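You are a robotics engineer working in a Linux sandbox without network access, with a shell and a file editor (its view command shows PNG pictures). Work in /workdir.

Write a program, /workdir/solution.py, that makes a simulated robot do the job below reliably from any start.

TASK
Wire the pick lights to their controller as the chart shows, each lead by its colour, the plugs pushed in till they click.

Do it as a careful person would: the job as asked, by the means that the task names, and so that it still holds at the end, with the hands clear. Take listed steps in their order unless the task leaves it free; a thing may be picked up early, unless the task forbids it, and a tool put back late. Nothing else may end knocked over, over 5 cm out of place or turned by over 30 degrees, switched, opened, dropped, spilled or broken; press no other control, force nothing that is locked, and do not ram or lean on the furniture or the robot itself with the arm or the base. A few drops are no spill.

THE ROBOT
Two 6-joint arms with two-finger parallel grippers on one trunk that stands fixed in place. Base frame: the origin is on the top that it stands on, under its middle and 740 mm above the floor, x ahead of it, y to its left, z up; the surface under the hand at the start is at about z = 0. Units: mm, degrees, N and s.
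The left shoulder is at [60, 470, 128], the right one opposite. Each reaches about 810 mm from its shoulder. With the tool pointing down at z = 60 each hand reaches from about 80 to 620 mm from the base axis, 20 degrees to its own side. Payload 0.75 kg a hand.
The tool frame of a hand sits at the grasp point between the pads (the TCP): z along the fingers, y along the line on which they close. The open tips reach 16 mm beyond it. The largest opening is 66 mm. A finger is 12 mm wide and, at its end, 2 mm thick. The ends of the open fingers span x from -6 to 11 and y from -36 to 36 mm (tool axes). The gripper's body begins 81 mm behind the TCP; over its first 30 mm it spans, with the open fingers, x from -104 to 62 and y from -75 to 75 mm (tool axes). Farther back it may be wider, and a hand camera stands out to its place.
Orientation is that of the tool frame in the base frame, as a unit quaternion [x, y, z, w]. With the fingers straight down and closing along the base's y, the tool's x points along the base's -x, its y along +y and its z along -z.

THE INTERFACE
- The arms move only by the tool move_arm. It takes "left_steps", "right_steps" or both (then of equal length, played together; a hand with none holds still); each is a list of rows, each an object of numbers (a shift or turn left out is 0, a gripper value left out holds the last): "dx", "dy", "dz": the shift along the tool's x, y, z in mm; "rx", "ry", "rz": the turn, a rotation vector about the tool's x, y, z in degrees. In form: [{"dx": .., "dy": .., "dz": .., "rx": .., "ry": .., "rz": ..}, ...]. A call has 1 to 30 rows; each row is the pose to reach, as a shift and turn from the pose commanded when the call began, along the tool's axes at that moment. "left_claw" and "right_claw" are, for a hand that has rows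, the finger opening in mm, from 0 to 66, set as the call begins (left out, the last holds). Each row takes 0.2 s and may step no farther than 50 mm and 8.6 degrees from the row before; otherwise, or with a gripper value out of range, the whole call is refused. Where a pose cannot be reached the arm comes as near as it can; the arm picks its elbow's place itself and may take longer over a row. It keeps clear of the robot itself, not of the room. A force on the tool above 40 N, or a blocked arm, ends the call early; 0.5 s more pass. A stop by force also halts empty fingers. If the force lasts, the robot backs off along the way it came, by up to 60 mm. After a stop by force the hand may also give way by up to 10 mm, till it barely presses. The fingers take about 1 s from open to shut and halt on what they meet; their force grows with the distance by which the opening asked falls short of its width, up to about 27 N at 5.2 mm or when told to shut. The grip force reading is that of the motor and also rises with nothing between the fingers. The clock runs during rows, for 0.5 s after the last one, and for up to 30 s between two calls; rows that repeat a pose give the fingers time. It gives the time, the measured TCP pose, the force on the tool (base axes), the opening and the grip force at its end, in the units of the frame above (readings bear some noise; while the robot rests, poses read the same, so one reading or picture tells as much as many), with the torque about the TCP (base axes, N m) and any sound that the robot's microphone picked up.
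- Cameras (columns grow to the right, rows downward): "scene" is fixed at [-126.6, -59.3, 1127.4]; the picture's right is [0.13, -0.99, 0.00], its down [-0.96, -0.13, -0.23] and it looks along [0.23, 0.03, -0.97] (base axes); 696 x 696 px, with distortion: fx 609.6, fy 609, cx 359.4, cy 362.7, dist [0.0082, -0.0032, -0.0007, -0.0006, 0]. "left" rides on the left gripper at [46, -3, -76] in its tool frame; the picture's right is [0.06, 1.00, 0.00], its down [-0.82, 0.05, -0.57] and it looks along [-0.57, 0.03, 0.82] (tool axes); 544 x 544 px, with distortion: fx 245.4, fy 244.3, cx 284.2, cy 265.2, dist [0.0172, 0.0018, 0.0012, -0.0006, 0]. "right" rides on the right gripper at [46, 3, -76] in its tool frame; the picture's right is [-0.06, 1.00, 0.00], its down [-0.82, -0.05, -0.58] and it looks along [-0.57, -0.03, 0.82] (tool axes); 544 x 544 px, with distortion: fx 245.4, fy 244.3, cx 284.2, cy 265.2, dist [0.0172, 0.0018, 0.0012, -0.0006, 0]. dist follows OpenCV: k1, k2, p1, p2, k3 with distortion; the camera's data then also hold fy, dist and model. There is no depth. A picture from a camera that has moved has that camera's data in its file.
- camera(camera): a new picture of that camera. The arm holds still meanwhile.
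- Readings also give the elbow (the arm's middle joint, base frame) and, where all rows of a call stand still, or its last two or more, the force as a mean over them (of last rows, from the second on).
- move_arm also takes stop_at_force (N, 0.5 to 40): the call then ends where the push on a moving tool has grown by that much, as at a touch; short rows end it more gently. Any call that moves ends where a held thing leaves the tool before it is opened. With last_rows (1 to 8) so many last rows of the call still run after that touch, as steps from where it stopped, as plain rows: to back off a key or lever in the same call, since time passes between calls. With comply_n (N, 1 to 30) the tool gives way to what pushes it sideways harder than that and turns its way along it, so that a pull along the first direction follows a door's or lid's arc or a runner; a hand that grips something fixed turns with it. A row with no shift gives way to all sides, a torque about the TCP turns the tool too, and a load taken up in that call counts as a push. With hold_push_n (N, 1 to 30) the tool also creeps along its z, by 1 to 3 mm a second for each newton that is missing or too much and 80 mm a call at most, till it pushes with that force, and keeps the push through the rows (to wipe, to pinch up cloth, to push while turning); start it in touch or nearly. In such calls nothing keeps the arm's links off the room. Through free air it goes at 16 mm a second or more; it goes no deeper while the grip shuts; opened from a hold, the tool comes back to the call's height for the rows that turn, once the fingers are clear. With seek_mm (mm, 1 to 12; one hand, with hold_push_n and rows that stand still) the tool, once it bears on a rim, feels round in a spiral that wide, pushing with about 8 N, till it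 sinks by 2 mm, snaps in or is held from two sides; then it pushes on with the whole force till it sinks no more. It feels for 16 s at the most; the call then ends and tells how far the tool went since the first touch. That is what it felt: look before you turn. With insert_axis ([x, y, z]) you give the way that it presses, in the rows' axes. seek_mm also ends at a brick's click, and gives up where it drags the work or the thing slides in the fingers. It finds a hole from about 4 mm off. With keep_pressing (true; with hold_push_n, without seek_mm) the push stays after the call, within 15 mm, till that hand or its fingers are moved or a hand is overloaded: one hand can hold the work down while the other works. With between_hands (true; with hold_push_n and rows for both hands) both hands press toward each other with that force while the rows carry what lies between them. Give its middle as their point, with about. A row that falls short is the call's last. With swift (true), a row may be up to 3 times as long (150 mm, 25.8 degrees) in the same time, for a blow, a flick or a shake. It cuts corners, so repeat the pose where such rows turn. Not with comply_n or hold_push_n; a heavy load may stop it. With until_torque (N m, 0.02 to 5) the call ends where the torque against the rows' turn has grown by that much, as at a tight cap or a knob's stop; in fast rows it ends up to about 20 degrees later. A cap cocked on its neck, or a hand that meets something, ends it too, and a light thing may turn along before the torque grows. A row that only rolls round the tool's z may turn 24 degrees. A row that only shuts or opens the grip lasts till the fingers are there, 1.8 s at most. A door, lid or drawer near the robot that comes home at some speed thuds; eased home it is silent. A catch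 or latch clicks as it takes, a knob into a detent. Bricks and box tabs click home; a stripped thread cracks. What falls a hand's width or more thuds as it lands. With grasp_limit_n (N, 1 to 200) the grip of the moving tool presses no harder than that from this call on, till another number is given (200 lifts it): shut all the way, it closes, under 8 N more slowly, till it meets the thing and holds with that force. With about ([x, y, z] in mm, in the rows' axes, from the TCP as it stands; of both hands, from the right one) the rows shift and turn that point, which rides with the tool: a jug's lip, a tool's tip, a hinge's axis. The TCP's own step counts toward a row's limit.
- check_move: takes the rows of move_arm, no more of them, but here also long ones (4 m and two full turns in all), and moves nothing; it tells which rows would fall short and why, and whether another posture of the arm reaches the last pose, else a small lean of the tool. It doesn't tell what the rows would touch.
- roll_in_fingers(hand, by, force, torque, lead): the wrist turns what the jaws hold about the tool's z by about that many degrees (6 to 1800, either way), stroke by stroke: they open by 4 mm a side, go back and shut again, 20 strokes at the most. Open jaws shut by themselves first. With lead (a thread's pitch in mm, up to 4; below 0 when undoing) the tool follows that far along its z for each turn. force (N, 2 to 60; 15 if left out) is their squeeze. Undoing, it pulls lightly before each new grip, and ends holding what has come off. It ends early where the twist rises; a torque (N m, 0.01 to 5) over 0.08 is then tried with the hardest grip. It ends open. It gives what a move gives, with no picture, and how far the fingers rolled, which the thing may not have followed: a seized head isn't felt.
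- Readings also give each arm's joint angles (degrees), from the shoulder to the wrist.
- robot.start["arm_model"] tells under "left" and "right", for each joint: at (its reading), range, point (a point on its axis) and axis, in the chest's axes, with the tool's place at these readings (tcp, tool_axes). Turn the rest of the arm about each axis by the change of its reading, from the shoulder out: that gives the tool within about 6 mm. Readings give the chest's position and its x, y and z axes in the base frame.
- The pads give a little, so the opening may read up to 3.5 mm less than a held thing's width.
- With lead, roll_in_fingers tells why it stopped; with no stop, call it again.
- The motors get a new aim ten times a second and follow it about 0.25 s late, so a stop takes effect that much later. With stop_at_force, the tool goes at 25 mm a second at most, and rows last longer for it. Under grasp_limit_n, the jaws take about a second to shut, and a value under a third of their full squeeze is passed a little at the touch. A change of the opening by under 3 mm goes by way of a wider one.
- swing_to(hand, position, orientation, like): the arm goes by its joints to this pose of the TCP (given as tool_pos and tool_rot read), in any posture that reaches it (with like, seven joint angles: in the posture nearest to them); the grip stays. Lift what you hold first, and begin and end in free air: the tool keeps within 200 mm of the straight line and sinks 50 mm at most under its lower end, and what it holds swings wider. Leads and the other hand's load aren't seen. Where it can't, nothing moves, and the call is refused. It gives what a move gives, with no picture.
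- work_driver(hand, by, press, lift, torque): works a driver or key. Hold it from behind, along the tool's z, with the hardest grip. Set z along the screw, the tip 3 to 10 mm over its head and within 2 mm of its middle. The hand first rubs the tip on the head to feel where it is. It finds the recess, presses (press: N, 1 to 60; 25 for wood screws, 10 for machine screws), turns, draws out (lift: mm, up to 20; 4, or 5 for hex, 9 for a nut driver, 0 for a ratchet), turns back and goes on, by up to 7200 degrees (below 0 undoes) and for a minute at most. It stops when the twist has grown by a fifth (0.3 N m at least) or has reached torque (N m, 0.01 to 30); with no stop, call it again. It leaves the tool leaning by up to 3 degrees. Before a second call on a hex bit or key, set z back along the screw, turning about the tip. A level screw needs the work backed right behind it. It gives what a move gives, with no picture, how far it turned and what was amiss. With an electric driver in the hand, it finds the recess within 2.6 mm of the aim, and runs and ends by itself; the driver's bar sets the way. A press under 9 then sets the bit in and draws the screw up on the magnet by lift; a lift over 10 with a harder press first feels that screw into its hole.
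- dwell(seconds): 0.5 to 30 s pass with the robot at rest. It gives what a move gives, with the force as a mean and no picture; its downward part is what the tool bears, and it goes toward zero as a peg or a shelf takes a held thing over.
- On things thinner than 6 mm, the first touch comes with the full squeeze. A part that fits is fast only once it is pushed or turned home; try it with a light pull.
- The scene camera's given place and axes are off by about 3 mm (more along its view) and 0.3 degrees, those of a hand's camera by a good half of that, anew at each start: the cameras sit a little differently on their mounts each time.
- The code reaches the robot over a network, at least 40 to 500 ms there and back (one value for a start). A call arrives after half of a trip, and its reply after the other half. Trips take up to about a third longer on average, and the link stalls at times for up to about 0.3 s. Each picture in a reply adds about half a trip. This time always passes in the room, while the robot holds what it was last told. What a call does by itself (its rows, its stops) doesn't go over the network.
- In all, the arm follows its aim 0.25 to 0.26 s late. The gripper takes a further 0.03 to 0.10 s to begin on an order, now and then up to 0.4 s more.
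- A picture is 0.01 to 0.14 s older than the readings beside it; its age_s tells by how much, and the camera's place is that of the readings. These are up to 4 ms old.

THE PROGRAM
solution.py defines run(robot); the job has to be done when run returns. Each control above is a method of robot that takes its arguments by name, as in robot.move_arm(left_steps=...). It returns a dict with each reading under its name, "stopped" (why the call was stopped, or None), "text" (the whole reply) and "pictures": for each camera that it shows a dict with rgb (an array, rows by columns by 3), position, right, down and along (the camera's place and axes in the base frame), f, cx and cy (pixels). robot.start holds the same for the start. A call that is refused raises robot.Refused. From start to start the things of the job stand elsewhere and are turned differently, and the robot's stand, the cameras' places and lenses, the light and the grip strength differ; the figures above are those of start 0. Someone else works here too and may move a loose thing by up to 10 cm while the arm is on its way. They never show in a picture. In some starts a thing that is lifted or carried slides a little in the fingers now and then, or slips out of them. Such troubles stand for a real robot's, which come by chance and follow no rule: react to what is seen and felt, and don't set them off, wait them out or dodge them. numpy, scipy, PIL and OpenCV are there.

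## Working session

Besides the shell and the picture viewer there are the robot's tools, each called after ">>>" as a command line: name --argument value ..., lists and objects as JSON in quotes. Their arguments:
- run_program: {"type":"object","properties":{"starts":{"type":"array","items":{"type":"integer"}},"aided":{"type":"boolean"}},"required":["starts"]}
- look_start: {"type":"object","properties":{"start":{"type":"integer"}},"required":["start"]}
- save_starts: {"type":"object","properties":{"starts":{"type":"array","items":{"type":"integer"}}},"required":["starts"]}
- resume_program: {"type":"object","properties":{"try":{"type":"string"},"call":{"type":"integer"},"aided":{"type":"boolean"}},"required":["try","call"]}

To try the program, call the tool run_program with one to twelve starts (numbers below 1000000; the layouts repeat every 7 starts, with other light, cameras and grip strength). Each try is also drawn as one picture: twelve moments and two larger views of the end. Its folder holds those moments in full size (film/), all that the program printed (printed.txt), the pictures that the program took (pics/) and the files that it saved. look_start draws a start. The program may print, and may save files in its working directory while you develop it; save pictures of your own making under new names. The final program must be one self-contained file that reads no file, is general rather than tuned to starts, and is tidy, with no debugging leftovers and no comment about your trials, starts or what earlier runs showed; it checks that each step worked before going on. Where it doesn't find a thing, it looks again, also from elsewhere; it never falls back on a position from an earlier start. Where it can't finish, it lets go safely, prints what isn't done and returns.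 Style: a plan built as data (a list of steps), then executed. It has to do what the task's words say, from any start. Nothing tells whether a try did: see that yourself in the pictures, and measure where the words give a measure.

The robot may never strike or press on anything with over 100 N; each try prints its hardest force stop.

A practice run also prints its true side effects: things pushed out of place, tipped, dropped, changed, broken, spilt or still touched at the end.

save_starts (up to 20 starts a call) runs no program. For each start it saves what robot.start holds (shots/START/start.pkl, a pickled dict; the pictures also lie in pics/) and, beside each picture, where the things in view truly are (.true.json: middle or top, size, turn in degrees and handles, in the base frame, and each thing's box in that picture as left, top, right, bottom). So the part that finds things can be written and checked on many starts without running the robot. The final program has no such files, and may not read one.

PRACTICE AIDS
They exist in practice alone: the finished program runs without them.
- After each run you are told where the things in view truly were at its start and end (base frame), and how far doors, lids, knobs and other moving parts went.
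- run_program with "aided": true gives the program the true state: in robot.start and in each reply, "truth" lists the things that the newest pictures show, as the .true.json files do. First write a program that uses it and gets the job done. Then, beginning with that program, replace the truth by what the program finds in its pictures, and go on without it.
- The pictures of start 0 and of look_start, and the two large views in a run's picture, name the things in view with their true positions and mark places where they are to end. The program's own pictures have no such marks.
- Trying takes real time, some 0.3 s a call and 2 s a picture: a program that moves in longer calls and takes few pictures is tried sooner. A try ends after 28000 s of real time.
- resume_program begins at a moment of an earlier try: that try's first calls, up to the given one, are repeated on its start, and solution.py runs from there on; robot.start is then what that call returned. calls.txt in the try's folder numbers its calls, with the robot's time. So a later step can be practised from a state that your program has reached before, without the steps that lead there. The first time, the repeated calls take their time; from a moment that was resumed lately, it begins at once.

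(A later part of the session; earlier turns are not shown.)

View /workdir/v/s.png

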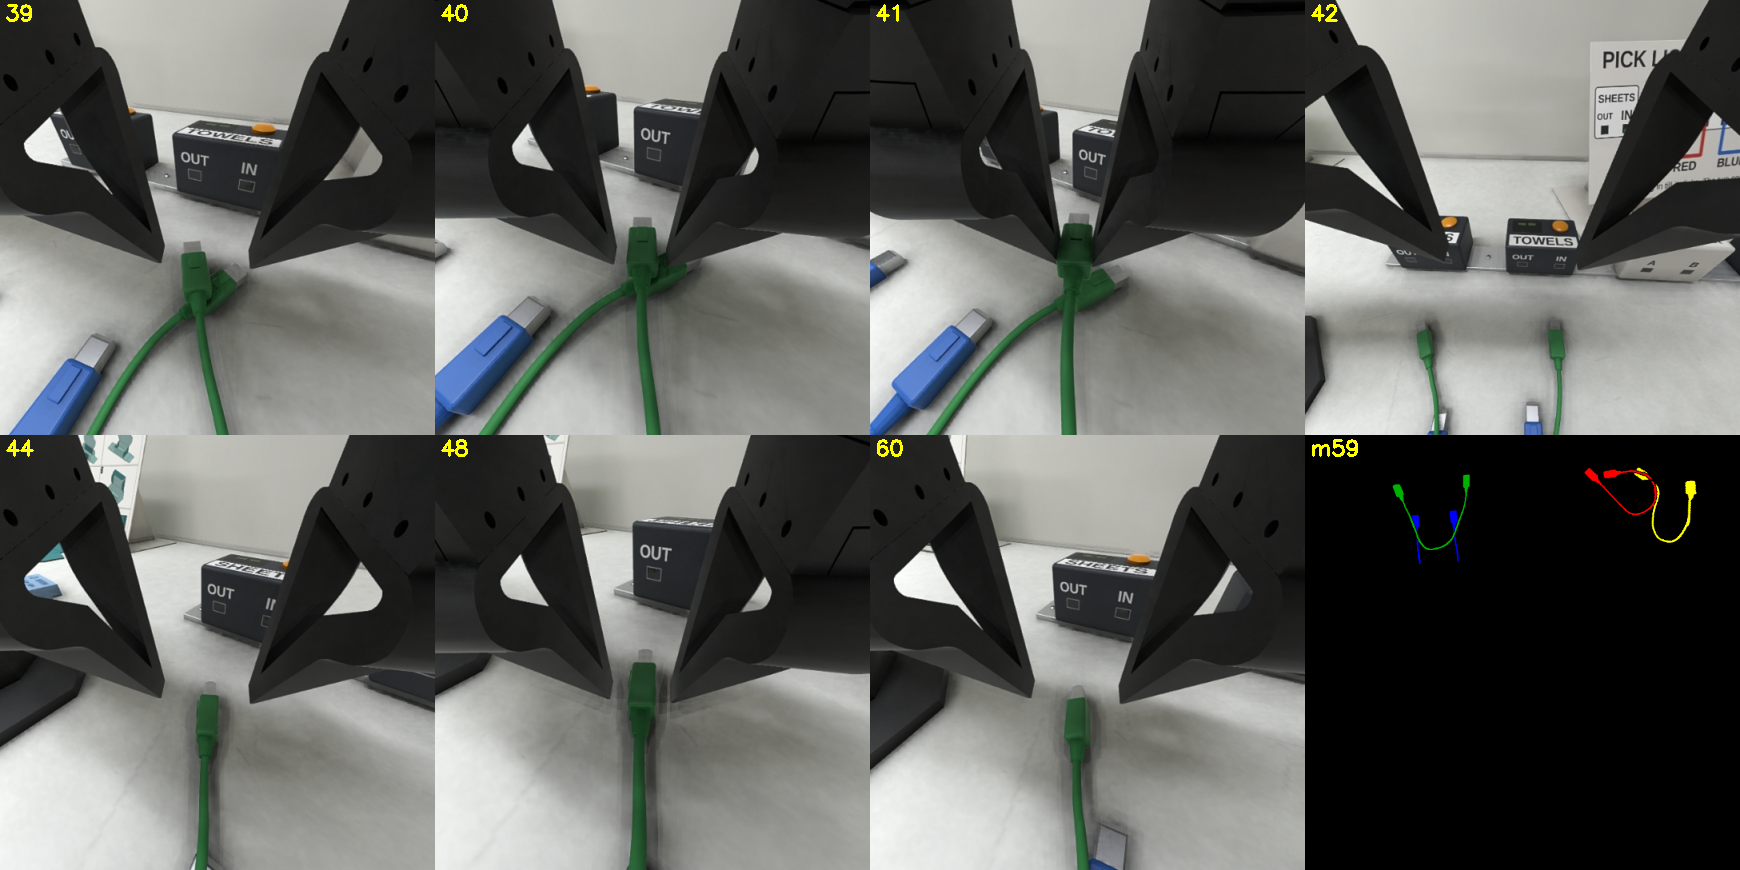

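```bash
cd /workdir; python3 - <<'E'
import glob,re,numpy as np
np.set_printoptions(precision=2,suppress=True,linewidth=200)
D=[];S=[];Z=[];low=[]
for f in sorted(glob.glob('runs/0[12]*/log.txt')):
    if f[5:8] not in('016','018','020','026','027'): continue
    first={}
    for l in open(f):
        m=re.match(r'\s+in port (\d) \[(.*)\] (\S+) latched',l)
        if m:
            d=float(m[2].split()[0]); 
            if m[1] in first: S.append(d-first[m[1]])
            else: first[m[1]]=d; D.append(d)
            if d<11.1: low.append((f[5:-8],m[1],d))
        m=re.match(r'\s+near \[(.*)\] (\S+)',l)
        if m and float(m[2])>0.35: Z.append((float(m[1].split()[2]),float(m[2])))
print(len(D),np.percentile(D,[0,1,5,50,95,100])); print(np.percentile(S,[0,1,5,50,95,100])); print(low)
Z=np.array(Z); print(len(Z),np.percentile(Z[:,0],[0,.5,1,5,50,95,99,100]),np.percentile(Z[:,1],[0,1,5,50]))
P=[]
for f in sorted(glob.glob('runs/0[12]*/log.txt')):
    if f[5:8] not in('016','026'): continue
    for l in open(f):
        m=re.match(r'\s+plug \w+ \[(.*)\] (\S+)',l)
        if m: P.append(float(m[2]))
print(len(P),np.histogram(P,[.58,.62,.66,.7,.75,.8,.85,.9,1.01])[0])
E
```

```text
323 [10.7  11.02 11.31 12.3  13.6  14.2 ]
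[-1.7  -1.17 -0.7   0.1   0.8   1.7 ]
[('016_start107', '8', 11.0), ('018_start116', '8', 10.9), ('020_start123', '7', 10.9), ('026_start1041', '8', 11.0), ('026_start1041', '8', 10.9), ('027_start146', '8', 10.7), ('027_start146', '8', 10.8), ('027_start146', '8', 10.1), ('027_start146', '8', 9.9)]
590 [-2.4   3.77  4.1   5.    6.3   8.1  10.04 18.6 ] [0.38 0.42 0.52 0.72]
1553 [   2    6   16    7   13   25   87 1397]
```

```bash
cd /workdir; ls; wc -l src/*.py; cat build.sh; cat final.py; cat lg.sh
```

```text
__pycache__
an1.py
an2.py
build.sh
cal1.py
cal10.py
cal2.py
cal3.py
cal4.py
cal5.py
cal6.py
cal7.py
cal8.py
cal9.py
camoff.pkl
cams.pkl
camsurvey.pkl
col1.py
colstat.pkl
core.py
dev_arm.py
exp.py
final.py
final_candidate.py
fits.pkl
inhand.pkl
kin.py
lay.py
lg.sh
mont.py
o0.txt
o1.txt
pics
plug0.py
runs
shots
solution.py
src
src_bak_0750
start0
t1.py
t10.py
t11.py
t12.py
t13.py
t14.py
t15.py
t16.py
t17.py
t18.py
t19.py
t2.py
t20.py
t21.py
t22.py
t23.py
t24.py
t3.py
t4.py
t5.py
t6.py
t7.py
t8.py
t9.py
t_cal.py
util.py
v
vis0.py
vs.py
  184 src/a_geo.py
  263 src/b_cal.py
   72 src/c_plug.py
  179 src/d_arm.py
   26 src/dev.py
   87 src/e_table.py
   34 src/exp0.py
   62 src/exp1.py
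   34 src/exp2.py
   13 src/exp3.py
   18 src/exp4.py
    4 src/exp5.py
   72 src/f_grasp.py
   53 src/faults.py
  514 src/g_job.py
 1615 total
cd /workdir/src; cat a_geo.py b_cal.py c_plug.py d_arm.py dev.py e_table.py f_grasp.py g_job.py "$@" > ../solution.py; python3 -m py_compile ../solution.py
import sys,re
parts=[open('/workdir/src/'+f).read().strip('\n') for f in('a_geo.py','b_cal.py','c_plug.py','d_arm.py','e_table.py','f_grasp.py','g_job.py')]
s='\n\n\n'.join(parts)+'\n'
s=''.join(l for l in s.splitlines(True) if not l.rstrip().endswith('#DBG'))
open(sys.argv[1],'w').write(s)
sed 's/Grasp(hand=//; s/turn=//; s/lean=//; s/roll=//; s/back=//; s/opening=//; s/rise=//; s/  */ /g; s/\[ /[/g; s/ \]/]/g; s/\. / /g; s/\.\]/]/g' | cut -c1-${1:-170}
```

```bash
cd /workdir; cat src/a_geo.py src/d_arm.py
```

```text
"""Wires the pick lights to their controller as the chart shows. Units: mm, degrees, N."""
import contextlib
import itertools
from collections import namedtuple

import cv2
import numpy as np
from scipy.spatial.transform import Rotation

# ---------------------------------------------------------------- poses (4 x 4 matrices)


def pose(place=(0, 0, 0), turn=(0, 0, 0)):
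    matrix = np.eye(4)
    matrix[:3, :3] = cv2.Rodrigues(np.radians(np.array(turn, float)))[0]
    matrix[:3, 3] = place
    return matrix


def frame(place, rotation):
    matrix = pose(place)
    matrix[:3, :3] = rotation.as_matrix()
    return matrix


def inv(matrix):
    return np.linalg.inv(matrix)


def apply(matrix, points):
    return np.asarray(points, float) @ matrix[:3, :3].T + matrix[:3, 3]


def turn_of(matrix):
    return Rotation.from_matrix(matrix[:3, :3]).as_rotvec(degrees=True)


def difference(to, start):
    """Shift and turn, along the base axes, that lead from one pose to another."""
    return np.r_[to[:3, 3] - start[:3, 3], turn_of(to @ inv(start))]


def moved(matrix, change):
    """The pose shifted and turned about its own origin, along the base axes."""
    result = pose(turn=change[3:]) @ matrix
    result[:3, 3] = matrix[:3, 3] + change[:3]
    return result


def flat(x, y, z, heading=0.0):
    return pose((x, y, z), (0, 0, heading))


def heading_of(matrix):
    return np.degrees(np.arctan2(matrix[1, 0], matrix[0, 0]))


def screws(axes, points):
    """Twists, as columns, of one degree about each axis through its point."""
    axes = np.radians(axes)
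    return np.c_[np.cross(points, axes), axes].T


def own_twists(matrix):
    """Twists of a shift along and a turn about each of a frame's own axes."""
    axes = matrix[:3, :3].T
    return np.c_[np.r_[axes.T, np.zeros((3, 3))], screws(axes, matrix[:3, 3])]


def unit(vectors):
    return vectors / (np.linalg.norm(vectors, axis=-1, keepdims=True) + 1e-9)


# ---------------------------------------------------------------- pictures

GAMMA = 2.2
# Hue, its tolerance and the least saturation of each colour.
COLOURS = {"green": (130, 34, 0.32), "red": (2, 16, 0.42), "blue": (220, 20, 0.42),
           "yellow": (47, 10, 0.5), "orange": (32, 8, 0.55)}


def sample(image, pixels, mode=cv2.INTER_CUBIC):
    pixels = pixels.astype(np.float32)
    return cv2.remap(image, pixels[..., 0], pixels[..., 1], mode, borderMode=cv2.BORDER_CONSTANT)


class View:
    """A picture with its lens and the pose of its camera."""

    def __init__(self, picture):
        self.rgb = picture["rgb"]
        axes = np.array([picture["right"], picture["down"], picture["along"]]).T
        self.pose = self.read_pose = frame(picture["position"], Rotation.from_matrix(axes))
        self.focal = np.array([picture["f"], picture.get("fy", picture["f"])])
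        self.centre = np.array([picture["cx"], picture["cy"]])
        self.dist = np.array(picture.get("dist", np.zeros(5)), float)
        self.light = cv2.GaussianBlur((self.rgb.astype(np.float32) / 255) ** GAMMA, (0, 0), 0.6)
        self.gray = self.light.mean(2)
        self.free = np.ones(self.gray.shape, np.uint8)
        self.hsv = cv2.cvtColor(cv2.GaussianBlur(self.balanced(), (0, 0), 0.7), cv2.COLOR_RGB2HSV)
        self.masks = {}

    def balanced(self):
        """The picture without its colour cast: most of its dark and of its bright parts are grey."""
        values = self.rgb[::3, ::3].reshape(-1, 3).astype(np.float32)
        values = values[values.max(1) < 254]
        values = values[np.argsort(values.sum(1))]
        dark, bright = (np.median(part, 0) for part in (values[:len(values) // 8], values[-len(values) // 4:]))
        span = np.maximum(bright - dark, 1)
        return (dark.mean() + (self.rgb - dark) * span.mean() / span).clip(0) / 255

    def mask(self, colour):
        if colour not in self.masks:
            hue, tolerance, least = COLOURS[colour]
            h, s, v = np.moveaxis(self.hsv, -1, 0)
            near = np.abs((h - hue + 180) % 360 - 180) < tolerance
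            self.masks[colour] = (near & (s > least) & (s * v > 0.06)).astype(np.float32)
        return self.masks[colour]

    def local(self, points):
        return (points - self.pose[:3, 3]) @ self.pose[:3, :3]

    def project(self, points):
        local = self.local(points)
        x, y = (local[..., i] / np.maximum(local[..., 2], 1) for i in (0, 1))
        k1, k2, p1, p2, k3 = self.dist
        r2 = np.minimum(x * x + y * y, 4)
        k = 1 + r2 * (k1 + r2 * (k2 + r2 * k3))
        bent = [x * k + 2 * p1 * x * y + p2 * (r2 + 2 * x * x), y * k + p1 * (r2 + 2 * y * y) + 2 * p2 * x * y]
        return np.stack(bent, -1) * self.focal + self.centre

    def rays(self, pixels):
        lens = np.array([[self.focal[0], 0, self.centre[0]], [0, self.focal[1], self.centre[1]], [0, 0, 1]])
        plain = cv2.undistortPoints(np.array(pixels, float).reshape(-1, 1, 2), lens, self.dist).reshape(-1, 2)
        return unit(np.c_[plain, np.ones(len(plain))]) @ self.pose[:3, :3].T

    def at_height(self, pixels, z):
        rays, eye = self.rays(pixels), self.pose[:3, 3]
        return eye + rays * ((z - eye[2]) / np.minimum(rays[:, 2:], -1e-3))

    def shows(self, points):
        """Which of the points lie in the picture and are not behind the fingers."""
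        pixels = self.project(points).reshape(1, -1, 2).clip(-9, 9999)
        free = np.concatenate([sample(self.free, part, cv2.INTER_NEAREST)[0]
                               for part in np.array_split(pixels, pixels.shape[1] // 30000 + 1, 1)])
        return (free.reshape(points.shape[:-1]) > 0) & (self.local(points)[..., 2] > 20)

    def normals(self, edges):
        """Pixels of edge points, and the picture's direction across each edge."""
        pixels = self.project(edges[:, :3])
        along = self.project(edges[:, :3] + 0.3 * edges[:, 6:9]) - pixels
        side = self.project(edges[:, :3] + 0.3 * edges[:, 3:6]) - pixels
        normals = unit(along[:, ::-1] * [1, -1])
        return pixels, normals * np.sign((normals * side).sum(1, keepdims=True))

    def misfit(self, points, pixels, normals):
        """How far points lie from their edges in the picture, and how a twist of them changes that."""
        across = lambda shift: ((self.project(points + shift) - pixels) * normals).sum(1)
        error = across(0)
        slope = np.stack([(across(0.01 * axis) - error) / 0.01 for axis in np.eye(3)], 1)
        return error, np.c_[slope, np.cross(points, slope)]


def placed(matrix, edges):
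    """Edge rows (point, side, tangent, flag) carried into another frame."""
    turn = matrix[:3, :3].T
    return np.c_[apply(matrix, edges[:, :3]), edges[:, 3:6] @ turn, edges[:, 6:9] @ turn, edges[:, 9:]]


def peaks(strength, allowed, offsets):
    """For each profile: the offset of its best peak, the peak's height, and whether it is a true peak."""
    best = np.argmax(strength * allowed * (1 - 0.3 * (offsets / offsets[-1]) ** 2), 1)
    inner = best.clip(1, len(offsets) - 2)
    a, b, c = (strength[np.arange(len(best)), inner + i] for i in (-1, 0, 1))
    fine = np.clip(0.25 * (a - c) / np.minimum(a - 2 * b + c, -1e-9), -0.5, 0.5)
    return offsets[inner] + fine, b, (best == inner) & (b >= a) & (b >= c)


def blobs(mask, least=6):
    """Pixels of each connected patch of a mask."""
    count, labels, stats, _ = cv2.connectedComponentsWithStats(mask.astype(np.uint8))
    return [np.argwhere(labels == i)[:, ::-1].astype(float) for i in range(1, count) if stats[i, 4] >= least]


# ---------------------------------------------------------------- moving an arm

# Friction holds each joint back by about this much from where it is told to go.
JOINT_LAG = np.array([0.2, 0.6, 0.47, 0.2, 0.25, 0.22])
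JOINT_STIFFNESS = np.array([1.05, 15, 12, 1.05, 2.1, 0.14])  # N m for each degree
ELBOW_ROOM = {"left": 180, "right": 72}  # how far an elbow may swing out sideways; on the right is a wall
LEAST_BEND = 35  # of an elbow
WRIST = 197  # how far the wrist lies behind the grasp point
ROW_KEYS = ("dx", "dy", "dz", "rx", "ry", "rz")


class Trouble(Exception):
    """A step did not work."""


def hand_pose(place, heading=0.0, lean=0.0, roll=0.0):
    """The tool pointing down, its camera facing along the heading and its fingers leaning that way."""
    return flat(*place, heading) @ pose(turn=(roll, 0, 0)) @ pose(turn=(0, 180 - lean, 0))


def hand_heading(tool):
    return np.degrees(np.arctan2(-tool[0, 1], tool[1, 1]))


def between(first, last, share):
    """A pose between two poses of a hand; its heading turns by way of straight ahead, never of straight back."""
    headings = hand_heading(first), hand_heading(last)
    first, last = (moved(tool, np.r_[np.zeros(5), -heading]) for tool, heading in zip((first, last), headings))
    tool = moved(first, share * difference(last, first))
    return moved(tool, np.r_[np.zeros(5), np.interp(share, (0, 1), headings)])


def raised(tool, height):
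    return pose((0, 0, max(0, height - tool[2, 3]))) @ tool


class Arm:
    """Moves one arm in true poses, making up for its joint offsets and its friction."""

    def __init__(self, robot, hand, chain):
        self.robot, self.hand, self.chain = robot, hand, chain
        self.side = 1 if hand == "left" else -1
        self.calibration = None
        self.clicked = False
        self.read(robot.start)
        self.lead = np.zeros(6)  # the commanded joint angles less the ones that are read

    def read(self, reply):
        value = lambda name: np.array(reply[f"{self.hand}_{name}"], float)
        self.reading = frame(value("tool_pos"), Rotation.from_quat(value("tool_rot")))
        self.angles = value("joint angles")[JOINTS]
        refined = self.chain.solve(self.reading, self.angles) if self.angles[2] > 20 else None
        self.angles = self.angles if refined is None else refined
        self.gap = float(value("finger_gap"))
        self.force = value("wrist_force")  #DBG
        self.clicked |= any(sound in str(reply.get("heard")) for sound in ("snap", "click"))
        self.reply = reply  #DBG

    @property
    def offsets(self):
        return self.calibration.offsets(self.hand) if self.calibration else np.zeros(6)

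    @property
    def tool(self):
        return self.chain.forward(self.angles + self.offsets)[0]

    def cramped(self, angles):
        return self.side * (self.chain.elbow(angles) - self.chain.points[0])[1] > ELBOW_ROOM[self.hand]

    def reaches(self, target):
        """Whether the arm takes this pose with its elbow bent and every joint well within its range."""
        x, y, _ = apply(target, (0, 0, -WRIST)) - self.chain.points[0]
        swing = np.degrees(np.arctan2(y, x))
        seed = np.array([-self.side * swing, 10, 100, 0, 65, -self.side * (swing - hand_heading(target))])
        angles = self.chain.solve(target, seed)
        return (angles is not None and np.abs(angles - seed).max() < 80 and not self.cramped(angles)
                and angles[2] > LEAST_BEND and (np.abs(angles - self.chain.limits.T) > 8).all()
                and (self.chain.limits[:, 0] < angles).all() and (angles < self.chain.limits[:, 1]).all())

    def posture(self, target, angles):
        """Joint angles for the target, the tool leaning away from the shoulder where the elbow needs that."""
        axis = unit(np.cross((0, 0, 1), target[:3, 3] - self.chain.points[0]))
        for tilt in range(40):
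            angles = self.chain.solve(moved(target, np.r_[0, 0, 0, tilt * axis]), angles)
            if angles is None:
                break
            if not self.cramped(angles):
                return angles
        raise Trouble(f"the {self.hand} arm cannot reach {target[:3, 3].round()}")

    def go(self, *targets, step=30.0, claw=None, hold=0):
        """Moves in straight lines through the given poses."""
        here, angles, offsets = self.tool, self.angles, self.offsets
        turned, lead, commands = angles, self.lead, []
        for target in targets:
            change = difference(target, here)
            count = int(np.ceil(max(1e-3, np.linalg.norm(change[:3]) / step, np.linalg.norm(change[3:]) / 7)))
            for i in range(1, count + 1):
                angles = self.posture(moved(here, change * i / count), angles + offsets) - offsets
                moving = np.abs(angles - turned) > 0.04
                lead = np.where(moving, np.sign(angles - turned) * JOINT_LAG, lead)
                turned = np.where(moving, angles, turned)
                commands.append(angles + lead)
            here = target
        began = self.angles
        self.send(commands + commands[-1:] * hold, claw)
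        travel = np.abs(self.angles - began)
        self.lead = np.where(travel > 5, lead, np.where(travel > 0.12, (self.lead + lead) / 2, self.lead))
        note(self, here)  #DBG
        if np.linalg.norm(self.tool[:3, 3] - here[:3, 3]) > 14:
            self.lead = lead
            raise Trouble(f"the {self.hand} hand did not get to {here[:3, 3].round()}")

    def press(self, target, line, force):
        """Goes toward the target with the joints' springs wound up so as to push along the x axis of `line`."""
        angles = self.posture(target, self.angles + self.offsets)
        point, way = line[:3, 3], line[:3, 0]
        onward = self.posture(pose(4 * np.sign(force) * way) @ target, angles) - angles
        torques = np.degrees(self.chain.forward(angles)[1].T @ np.r_[way, np.cross(point, way)]) * force / 1000
        start = self.angles + self.lead
        end = angles - self.offsets + np.clip(onward / 0.1, -1, 1) * JOINT_LAG + torques / JOINT_STIFFNESS
        self.send([start + (end - start) * share for share in (0.35, 0.7, 1)], None)
        note(self, target, force)  #DBG

    def bend(self):
        """Draws in an arm that is stretched out; the hand keeps its height and its tilt."""
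        missing = LEAST_BEND - self.angles[2]
        if missing > 0:
            angles = self.angles + (missing + 10) * np.array([0, -0.55, 1, 0, -0.45, 0])
            tool = self.chain.forward(angles)[0]
            self.read(self.robot.swing_to(hand=self.hand, position=tool[:3, 3].tolist(),
                                          orientation=Rotation.from_matrix(tool[:3, :3]).as_quat().tolist(),
                                          like=np.insert(angles, 2, 0).tolist()))
            self.lead = np.clip(angles - self.angles, -1, 1)
            note(self, tool)  #DBG
            if self.angles[2] < LEAST_BEND:
                raise Trouble(f"the {self.hand} arm is still stretched out")

    def grip(self, opening):
        """Moves the fingers alone."""
        self.send([self.angles + self.lead] * 6, opening)
        note(self, self.tool)  #DBG

    def send(self, commands, claw):
        """Plays joint commands as rows, in as few calls as the limits allow."""
        start, steps = self.angles + self.lead, []
        for before, after in zip([start] + commands, commands):
            change = difference(self.chain.forward(after)[0], self.chain.forward(before)[0])
            count = int(max(np.linalg.norm(change[:3]) / 45, np.linalg.norm(change[3:]) / 8)) + 1
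            steps += [before + (after - before) * i / count for i in range(1, count + 1)]
        for first in range(0, len(steps), 30):
            origin = inv(self.chain.forward(start)[0])
            rows = [origin @ self.chain.forward(angles)[0] for angles in steps[first:first + 30]]
            call = {self.hand + "_steps": [dict(zip(ROW_KEYS, difference(row, np.eye(4)).tolist())) for row in rows]}
            if claw is not None:
                call[self.hand + "_claw"] = float(claw)
            reply = self.robot.move_arm(**call)
            self.read(reply)
            start = steps[first + len(rows) - 1]
            self.lead = start - self.angles
            if "out of reach" in reply["text"] and np.abs(self.lead).max() > 1:
                self.lead = np.zeros(6)
                start = self.angles
            if reply["stopped"]:
                self.lead = np.zeros(6)
                note(self, self.tool)  #DBG
                raise Trouble(reply["stopped"])

    def look(self):
        view = View(self.robot.camera(camera=self.hand)["pictures"][self.hand])
        view.hand, view.angles, view.gap = self.hand, self.angles, self.gap
        view.mount = inv(self.reading) @ view.read_pose
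        hide_fingers(view, self.reading, self.gap)
        if self.calibration:
            self.calibration.place(view)
        keep(view)  #DBG
        return view
```

```bash
cd /workdir; cat src/e_table.py src/f_grasp.py
```

```text
# ---------------------------------------------------------------- the chart and the leads on the table

LEADS = ("green", "red", "blue", "yellow")
CHART_HEIGHT = 170.0


def read_chart(view, buttons):
    """The two ports of each lead. The chart behind the rail draws the boxes as they stand, and each lead
    as a coloured U from one box to the next; the port at either end of the row stays empty."""
    places = {}
    for colour in LEADS:
        pixels = np.argwhere(view.mask(colour) * view.free)[:, ::-1]
        points = view.at_height(pixels, CHART_HEIGHT)[:, :2] - buttons[CONTROLLER] if len(pixels) else pixels
        points = points[(np.abs(points - (230, 0)) < (200, 400)).all(1)]
        if len(points) < 8:
            return None
        places[colour] = np.median(points, 0)
    order = sorted(LEADS, key=lambda colour: -places[colour][1])
    steps = np.abs(np.diff([places[colour] for colour in order], axis=0))
    if steps[:, 0].max() < 70 and 35 < steps[:, 1].min() and steps[:, 1].max() < 170:
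        return {colour: (2 * i + 1, 2 * i + 2) for i, colour in enumerate(order)}
    return None


class Table:
    """What the hand cameras last saw of the leads, as a map from above for each colour."""
    CELL = 1.5
    X, Y = np.arange(-130, 250, CELL), np.arange(-480, 480, CELL)
    HEADINGS = np.arange(-170, 181, 10.0)

    def __init__(self):
        x, y = np.meshgrid(self.X, self.Y, indexing="ij")
        self.points = np.dstack([x, y, np.full(x.shape, BODY[2])])
        self.maps = {colour: np.zeros(x.shape, np.float32) for colour in LEADS}
        self.patterns = [self.pattern(heading) for heading in self.HEADINGS]

    def pattern(self, heading):
        """Weights that add up to 1 on a plug: colour on its body and boot, none beside it or at its nose."""
        x, y = np.meshgrid(*2 * [np.arange(-25, 26) * self.CELL], indexing="ij")
        along, across, _ = np.moveaxis(apply(flat(0, 0, 0, -heading), np.dstack([x, y, 0 * x])), -1, 0)
        zones = [(0.7, -13, 13, 0, 7), (0.3, -34, -15, 0, 2.5), (-0.4, -12, 12, 14, 18), (-0.4, 20, 32, 0, 7)]
        weights = np.zeros(x.shape, np.float32)
        for weight, back, front, inner, outer in zones:
            zone = (back <= along) & (along <= front) & (inner <= np.abs(across)) & (np.abs(across) <= outer)
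            weights += weight * zone / zone.sum()
        return weights

    def update(self, view, seated):
        """Takes in a picture; the plugs that sit in their ports hide the table behind them."""
        free = view.free.copy()
        for plug in seated:
            free[plug_patch(view, plug, 4) > 0] = 0
        pixels = view.project(self.points).clip(-9, 9999)
        rays = unit(self.points - view.pose[:3, 3])
        seen = (sample(free, pixels, cv2.INTER_NEAREST) > 0) & (rays[..., 2] < -0.66) & (rays @ view.pose[:3, 2] > 0.4)
        for colour in LEADS:
            self.maps[colour][seen] = sample(view.mask(colour), pixels, cv2.INTER_LINEAR)[seen]

    @contextlib.contextmanager
    def changing(self, colour):
        """Forgets a lead's place once it has been handled."""
        try:
            yield
        finally:
            self.maps[colour][:] = 0

    def plugs(self, colour, most, level):
        """The poses of the loose plugs of that colour, from left to right."""
        scores = np.array([cv2.filter2D(self.maps[colour], -1, pattern, borderType=cv2.BORDER_CONSTANT)
                           for pattern in self.patterns])
        best, found = scores.max(0), []
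        while len(found) < most and best.max() > 0.58:
            i, j = np.unravel_index(best.argmax(), best.shape)
            found.append(flat(self.X[i], self.Y[j], level + BODY[2], self.HEADINGS[scores[:, i, j].argmax()]))
            say("      plug", colour, show(found[-1])[[0, 1, 5]], "%.2f" % best.max())  #DBG
            best[(np.abs(apply(inv(found[-1]), self.points)[..., :2]) < (26, 15)).all(2)] = 0
        return sorted(found, key=lambda plug: -plug[1, 3])

    def room(self, colour, plug):
        """A function that tells how far places lie from every lead, but for this plug and its end of the cable."""
        taken = sum(self.maps[other] for other in LEADS if other != colour)
        taken = taken + self.maps[colour] * (np.linalg.norm(self.points - apply(plug, (-35, 0, 0)), axis=2) > 60)
        distance = self.CELL * cv2.distanceTransform((taken < 0.3).astype(np.uint8), cv2.DIST_L2, 5).clip(0, 999)
        cells = lambda points: (points[..., 1::-1] - (self.Y[0], self.X[0])) / self.CELL
        return lambda points: sample(distance, cells(points), cv2.INTER_NEAREST)


# ---------------------------------------------------------------- ways to hold a plug

FINGER_TIP = np.array([4.0, 0, 16])  # the middle of the fingers' ends, in the tool's frame


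class Grasp(namedtuple("Grasp", "hand turn lean roll back opening rise", defaults=(0, 15, 0, 5, 30, 1))):
    """The fingertips pinch a plug's sides `back` behind its middle and end `rise` above its underside."""

    def tool(self, plug):
        tilt = hand_pose((0, 0, 0), heading_of(plug) + self.turn, self.lean, self.roll)
        corners = apply(tilt, list(itertools.product((-5.2, 5.2), (-self.opening / 2, self.opening / 2), [0])))
        tips = apply(flat(*plug[:3, 3], heading_of(plug)), (-self.back, 0, self.rise - BODY[2] - corners[:, 2].min()))
        return pose(tips) @ tilt @ pose(-FINGER_TIP)

    def carried(self, plug):
        """The tool's pose with the plug, held this way, in that place; a lifted plug lines up with the pads."""
        return self._replace(roll=0).tool(plug)

    @property
    def firm(self):
        """Whether a plug held this way can be pushed into a port."""
        return self.turn == 0 and 5 <= self.lean and abs(self.roll) <= 10 and self.rise < 3 and self.back < 12


# Turn, lean and roll of the hand, the handiest first.
TILTS = sorted(itertools.product((0, 180), (15, 6, 25, -5, -20), (0, 10, -10, 20, -20, 30, -30)),
               key=lambda tilt: tilt[0] / 60 + abs(tilt[1] - 15) / 10 + abs(tilt[2]) / 8)
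# Back, opening and rise of the fingers, the best first: the last two reach over a cable and take the boot.
PINCHES = [(5, 30, 1), (5, 23, 1), (1, 23, 1), (9, 23, 1), (5, 26, 5.5), (19, 20, 1)]


def gripper_points(opening):
    fingers = [(x, opening / 2 + thick * side, z) for side in (0, 1) for z, thick, ends in
               ((16, 2, (-1.3, 9.2)), (-15, 11, (-13, 21)), (-47, 20, (-24, 32))) for x in ends]
    body = [(x, y * side, z) for side in (0, 0.5, 1) for z in (-72, -111)
            for x, y in ((-104, 30), (-32, 75), (32, 75), (72, 22))]
    points = np.array(fingers + body)
    return np.vstack([points, points * (1, -1, 1)])


def mast_clearance(tool, opening):
    points = apply(tool, gripper_points(opening))
    return (np.linalg.norm(points[:, :2], axis=1) - np.interp(points[:, 2], (60, 70, 110, 130), (52, 38, 38, 25))).min()


def base_clearance(tool, opening, shoulder):
    return np.linalg.norm((apply(tool, gripper_points(opening)) - shoulder)[:, :2], axis=1).min() - 92


def rail_clearance(tool, opening, rail):
    """How far the hand keeps from the boxes and from the chart behind them."""
    x, _, z = apply(inv(rail) @ tool, gripper_points(opening)).T
    return min(np.maximum(-x, z - 88).min(), np.maximum(80 - x, z - 265).min())


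def free_pinch(view, plug, grasp, failed):
    """The grasp with its fingers set where no other lead lies under them or between them and the plug."""
    taken = np.max([view.mask(colour) for colour in LEADS], 0) * (1 - plug_patch(view, plug, 1.2))

    def cost(rank):
        back, opening, rise = PINCHES[rank]
        inner = 9 if back < BODY[0] else 5.5
        spots = [(x - back, side * y, 2.5 - BODY[2]) for x in range(-7, 8) for side in (-1, 1)
                 for y in np.arange(inner, opening / 2 + 3.5)]
        covered = sample(taken, view.project(apply(flat(*plug[:3, 3], heading_of(plug)), spots))[None]).sum()
        tried = sum(other[-3:] == PINCHES[rank] for other in failed)
        return rank + 6 * tried + (min(covered, 4) + covered / 15 if rise > 3 else min(covered, 20))

    back, opening, rise = PINCHES[min(range(len(PINCHES)) if abs(grasp.roll) <= 10 else range(1, 4), key=cost)]
    return grasp._replace(back=back, opening=opening, rise=rise)
```

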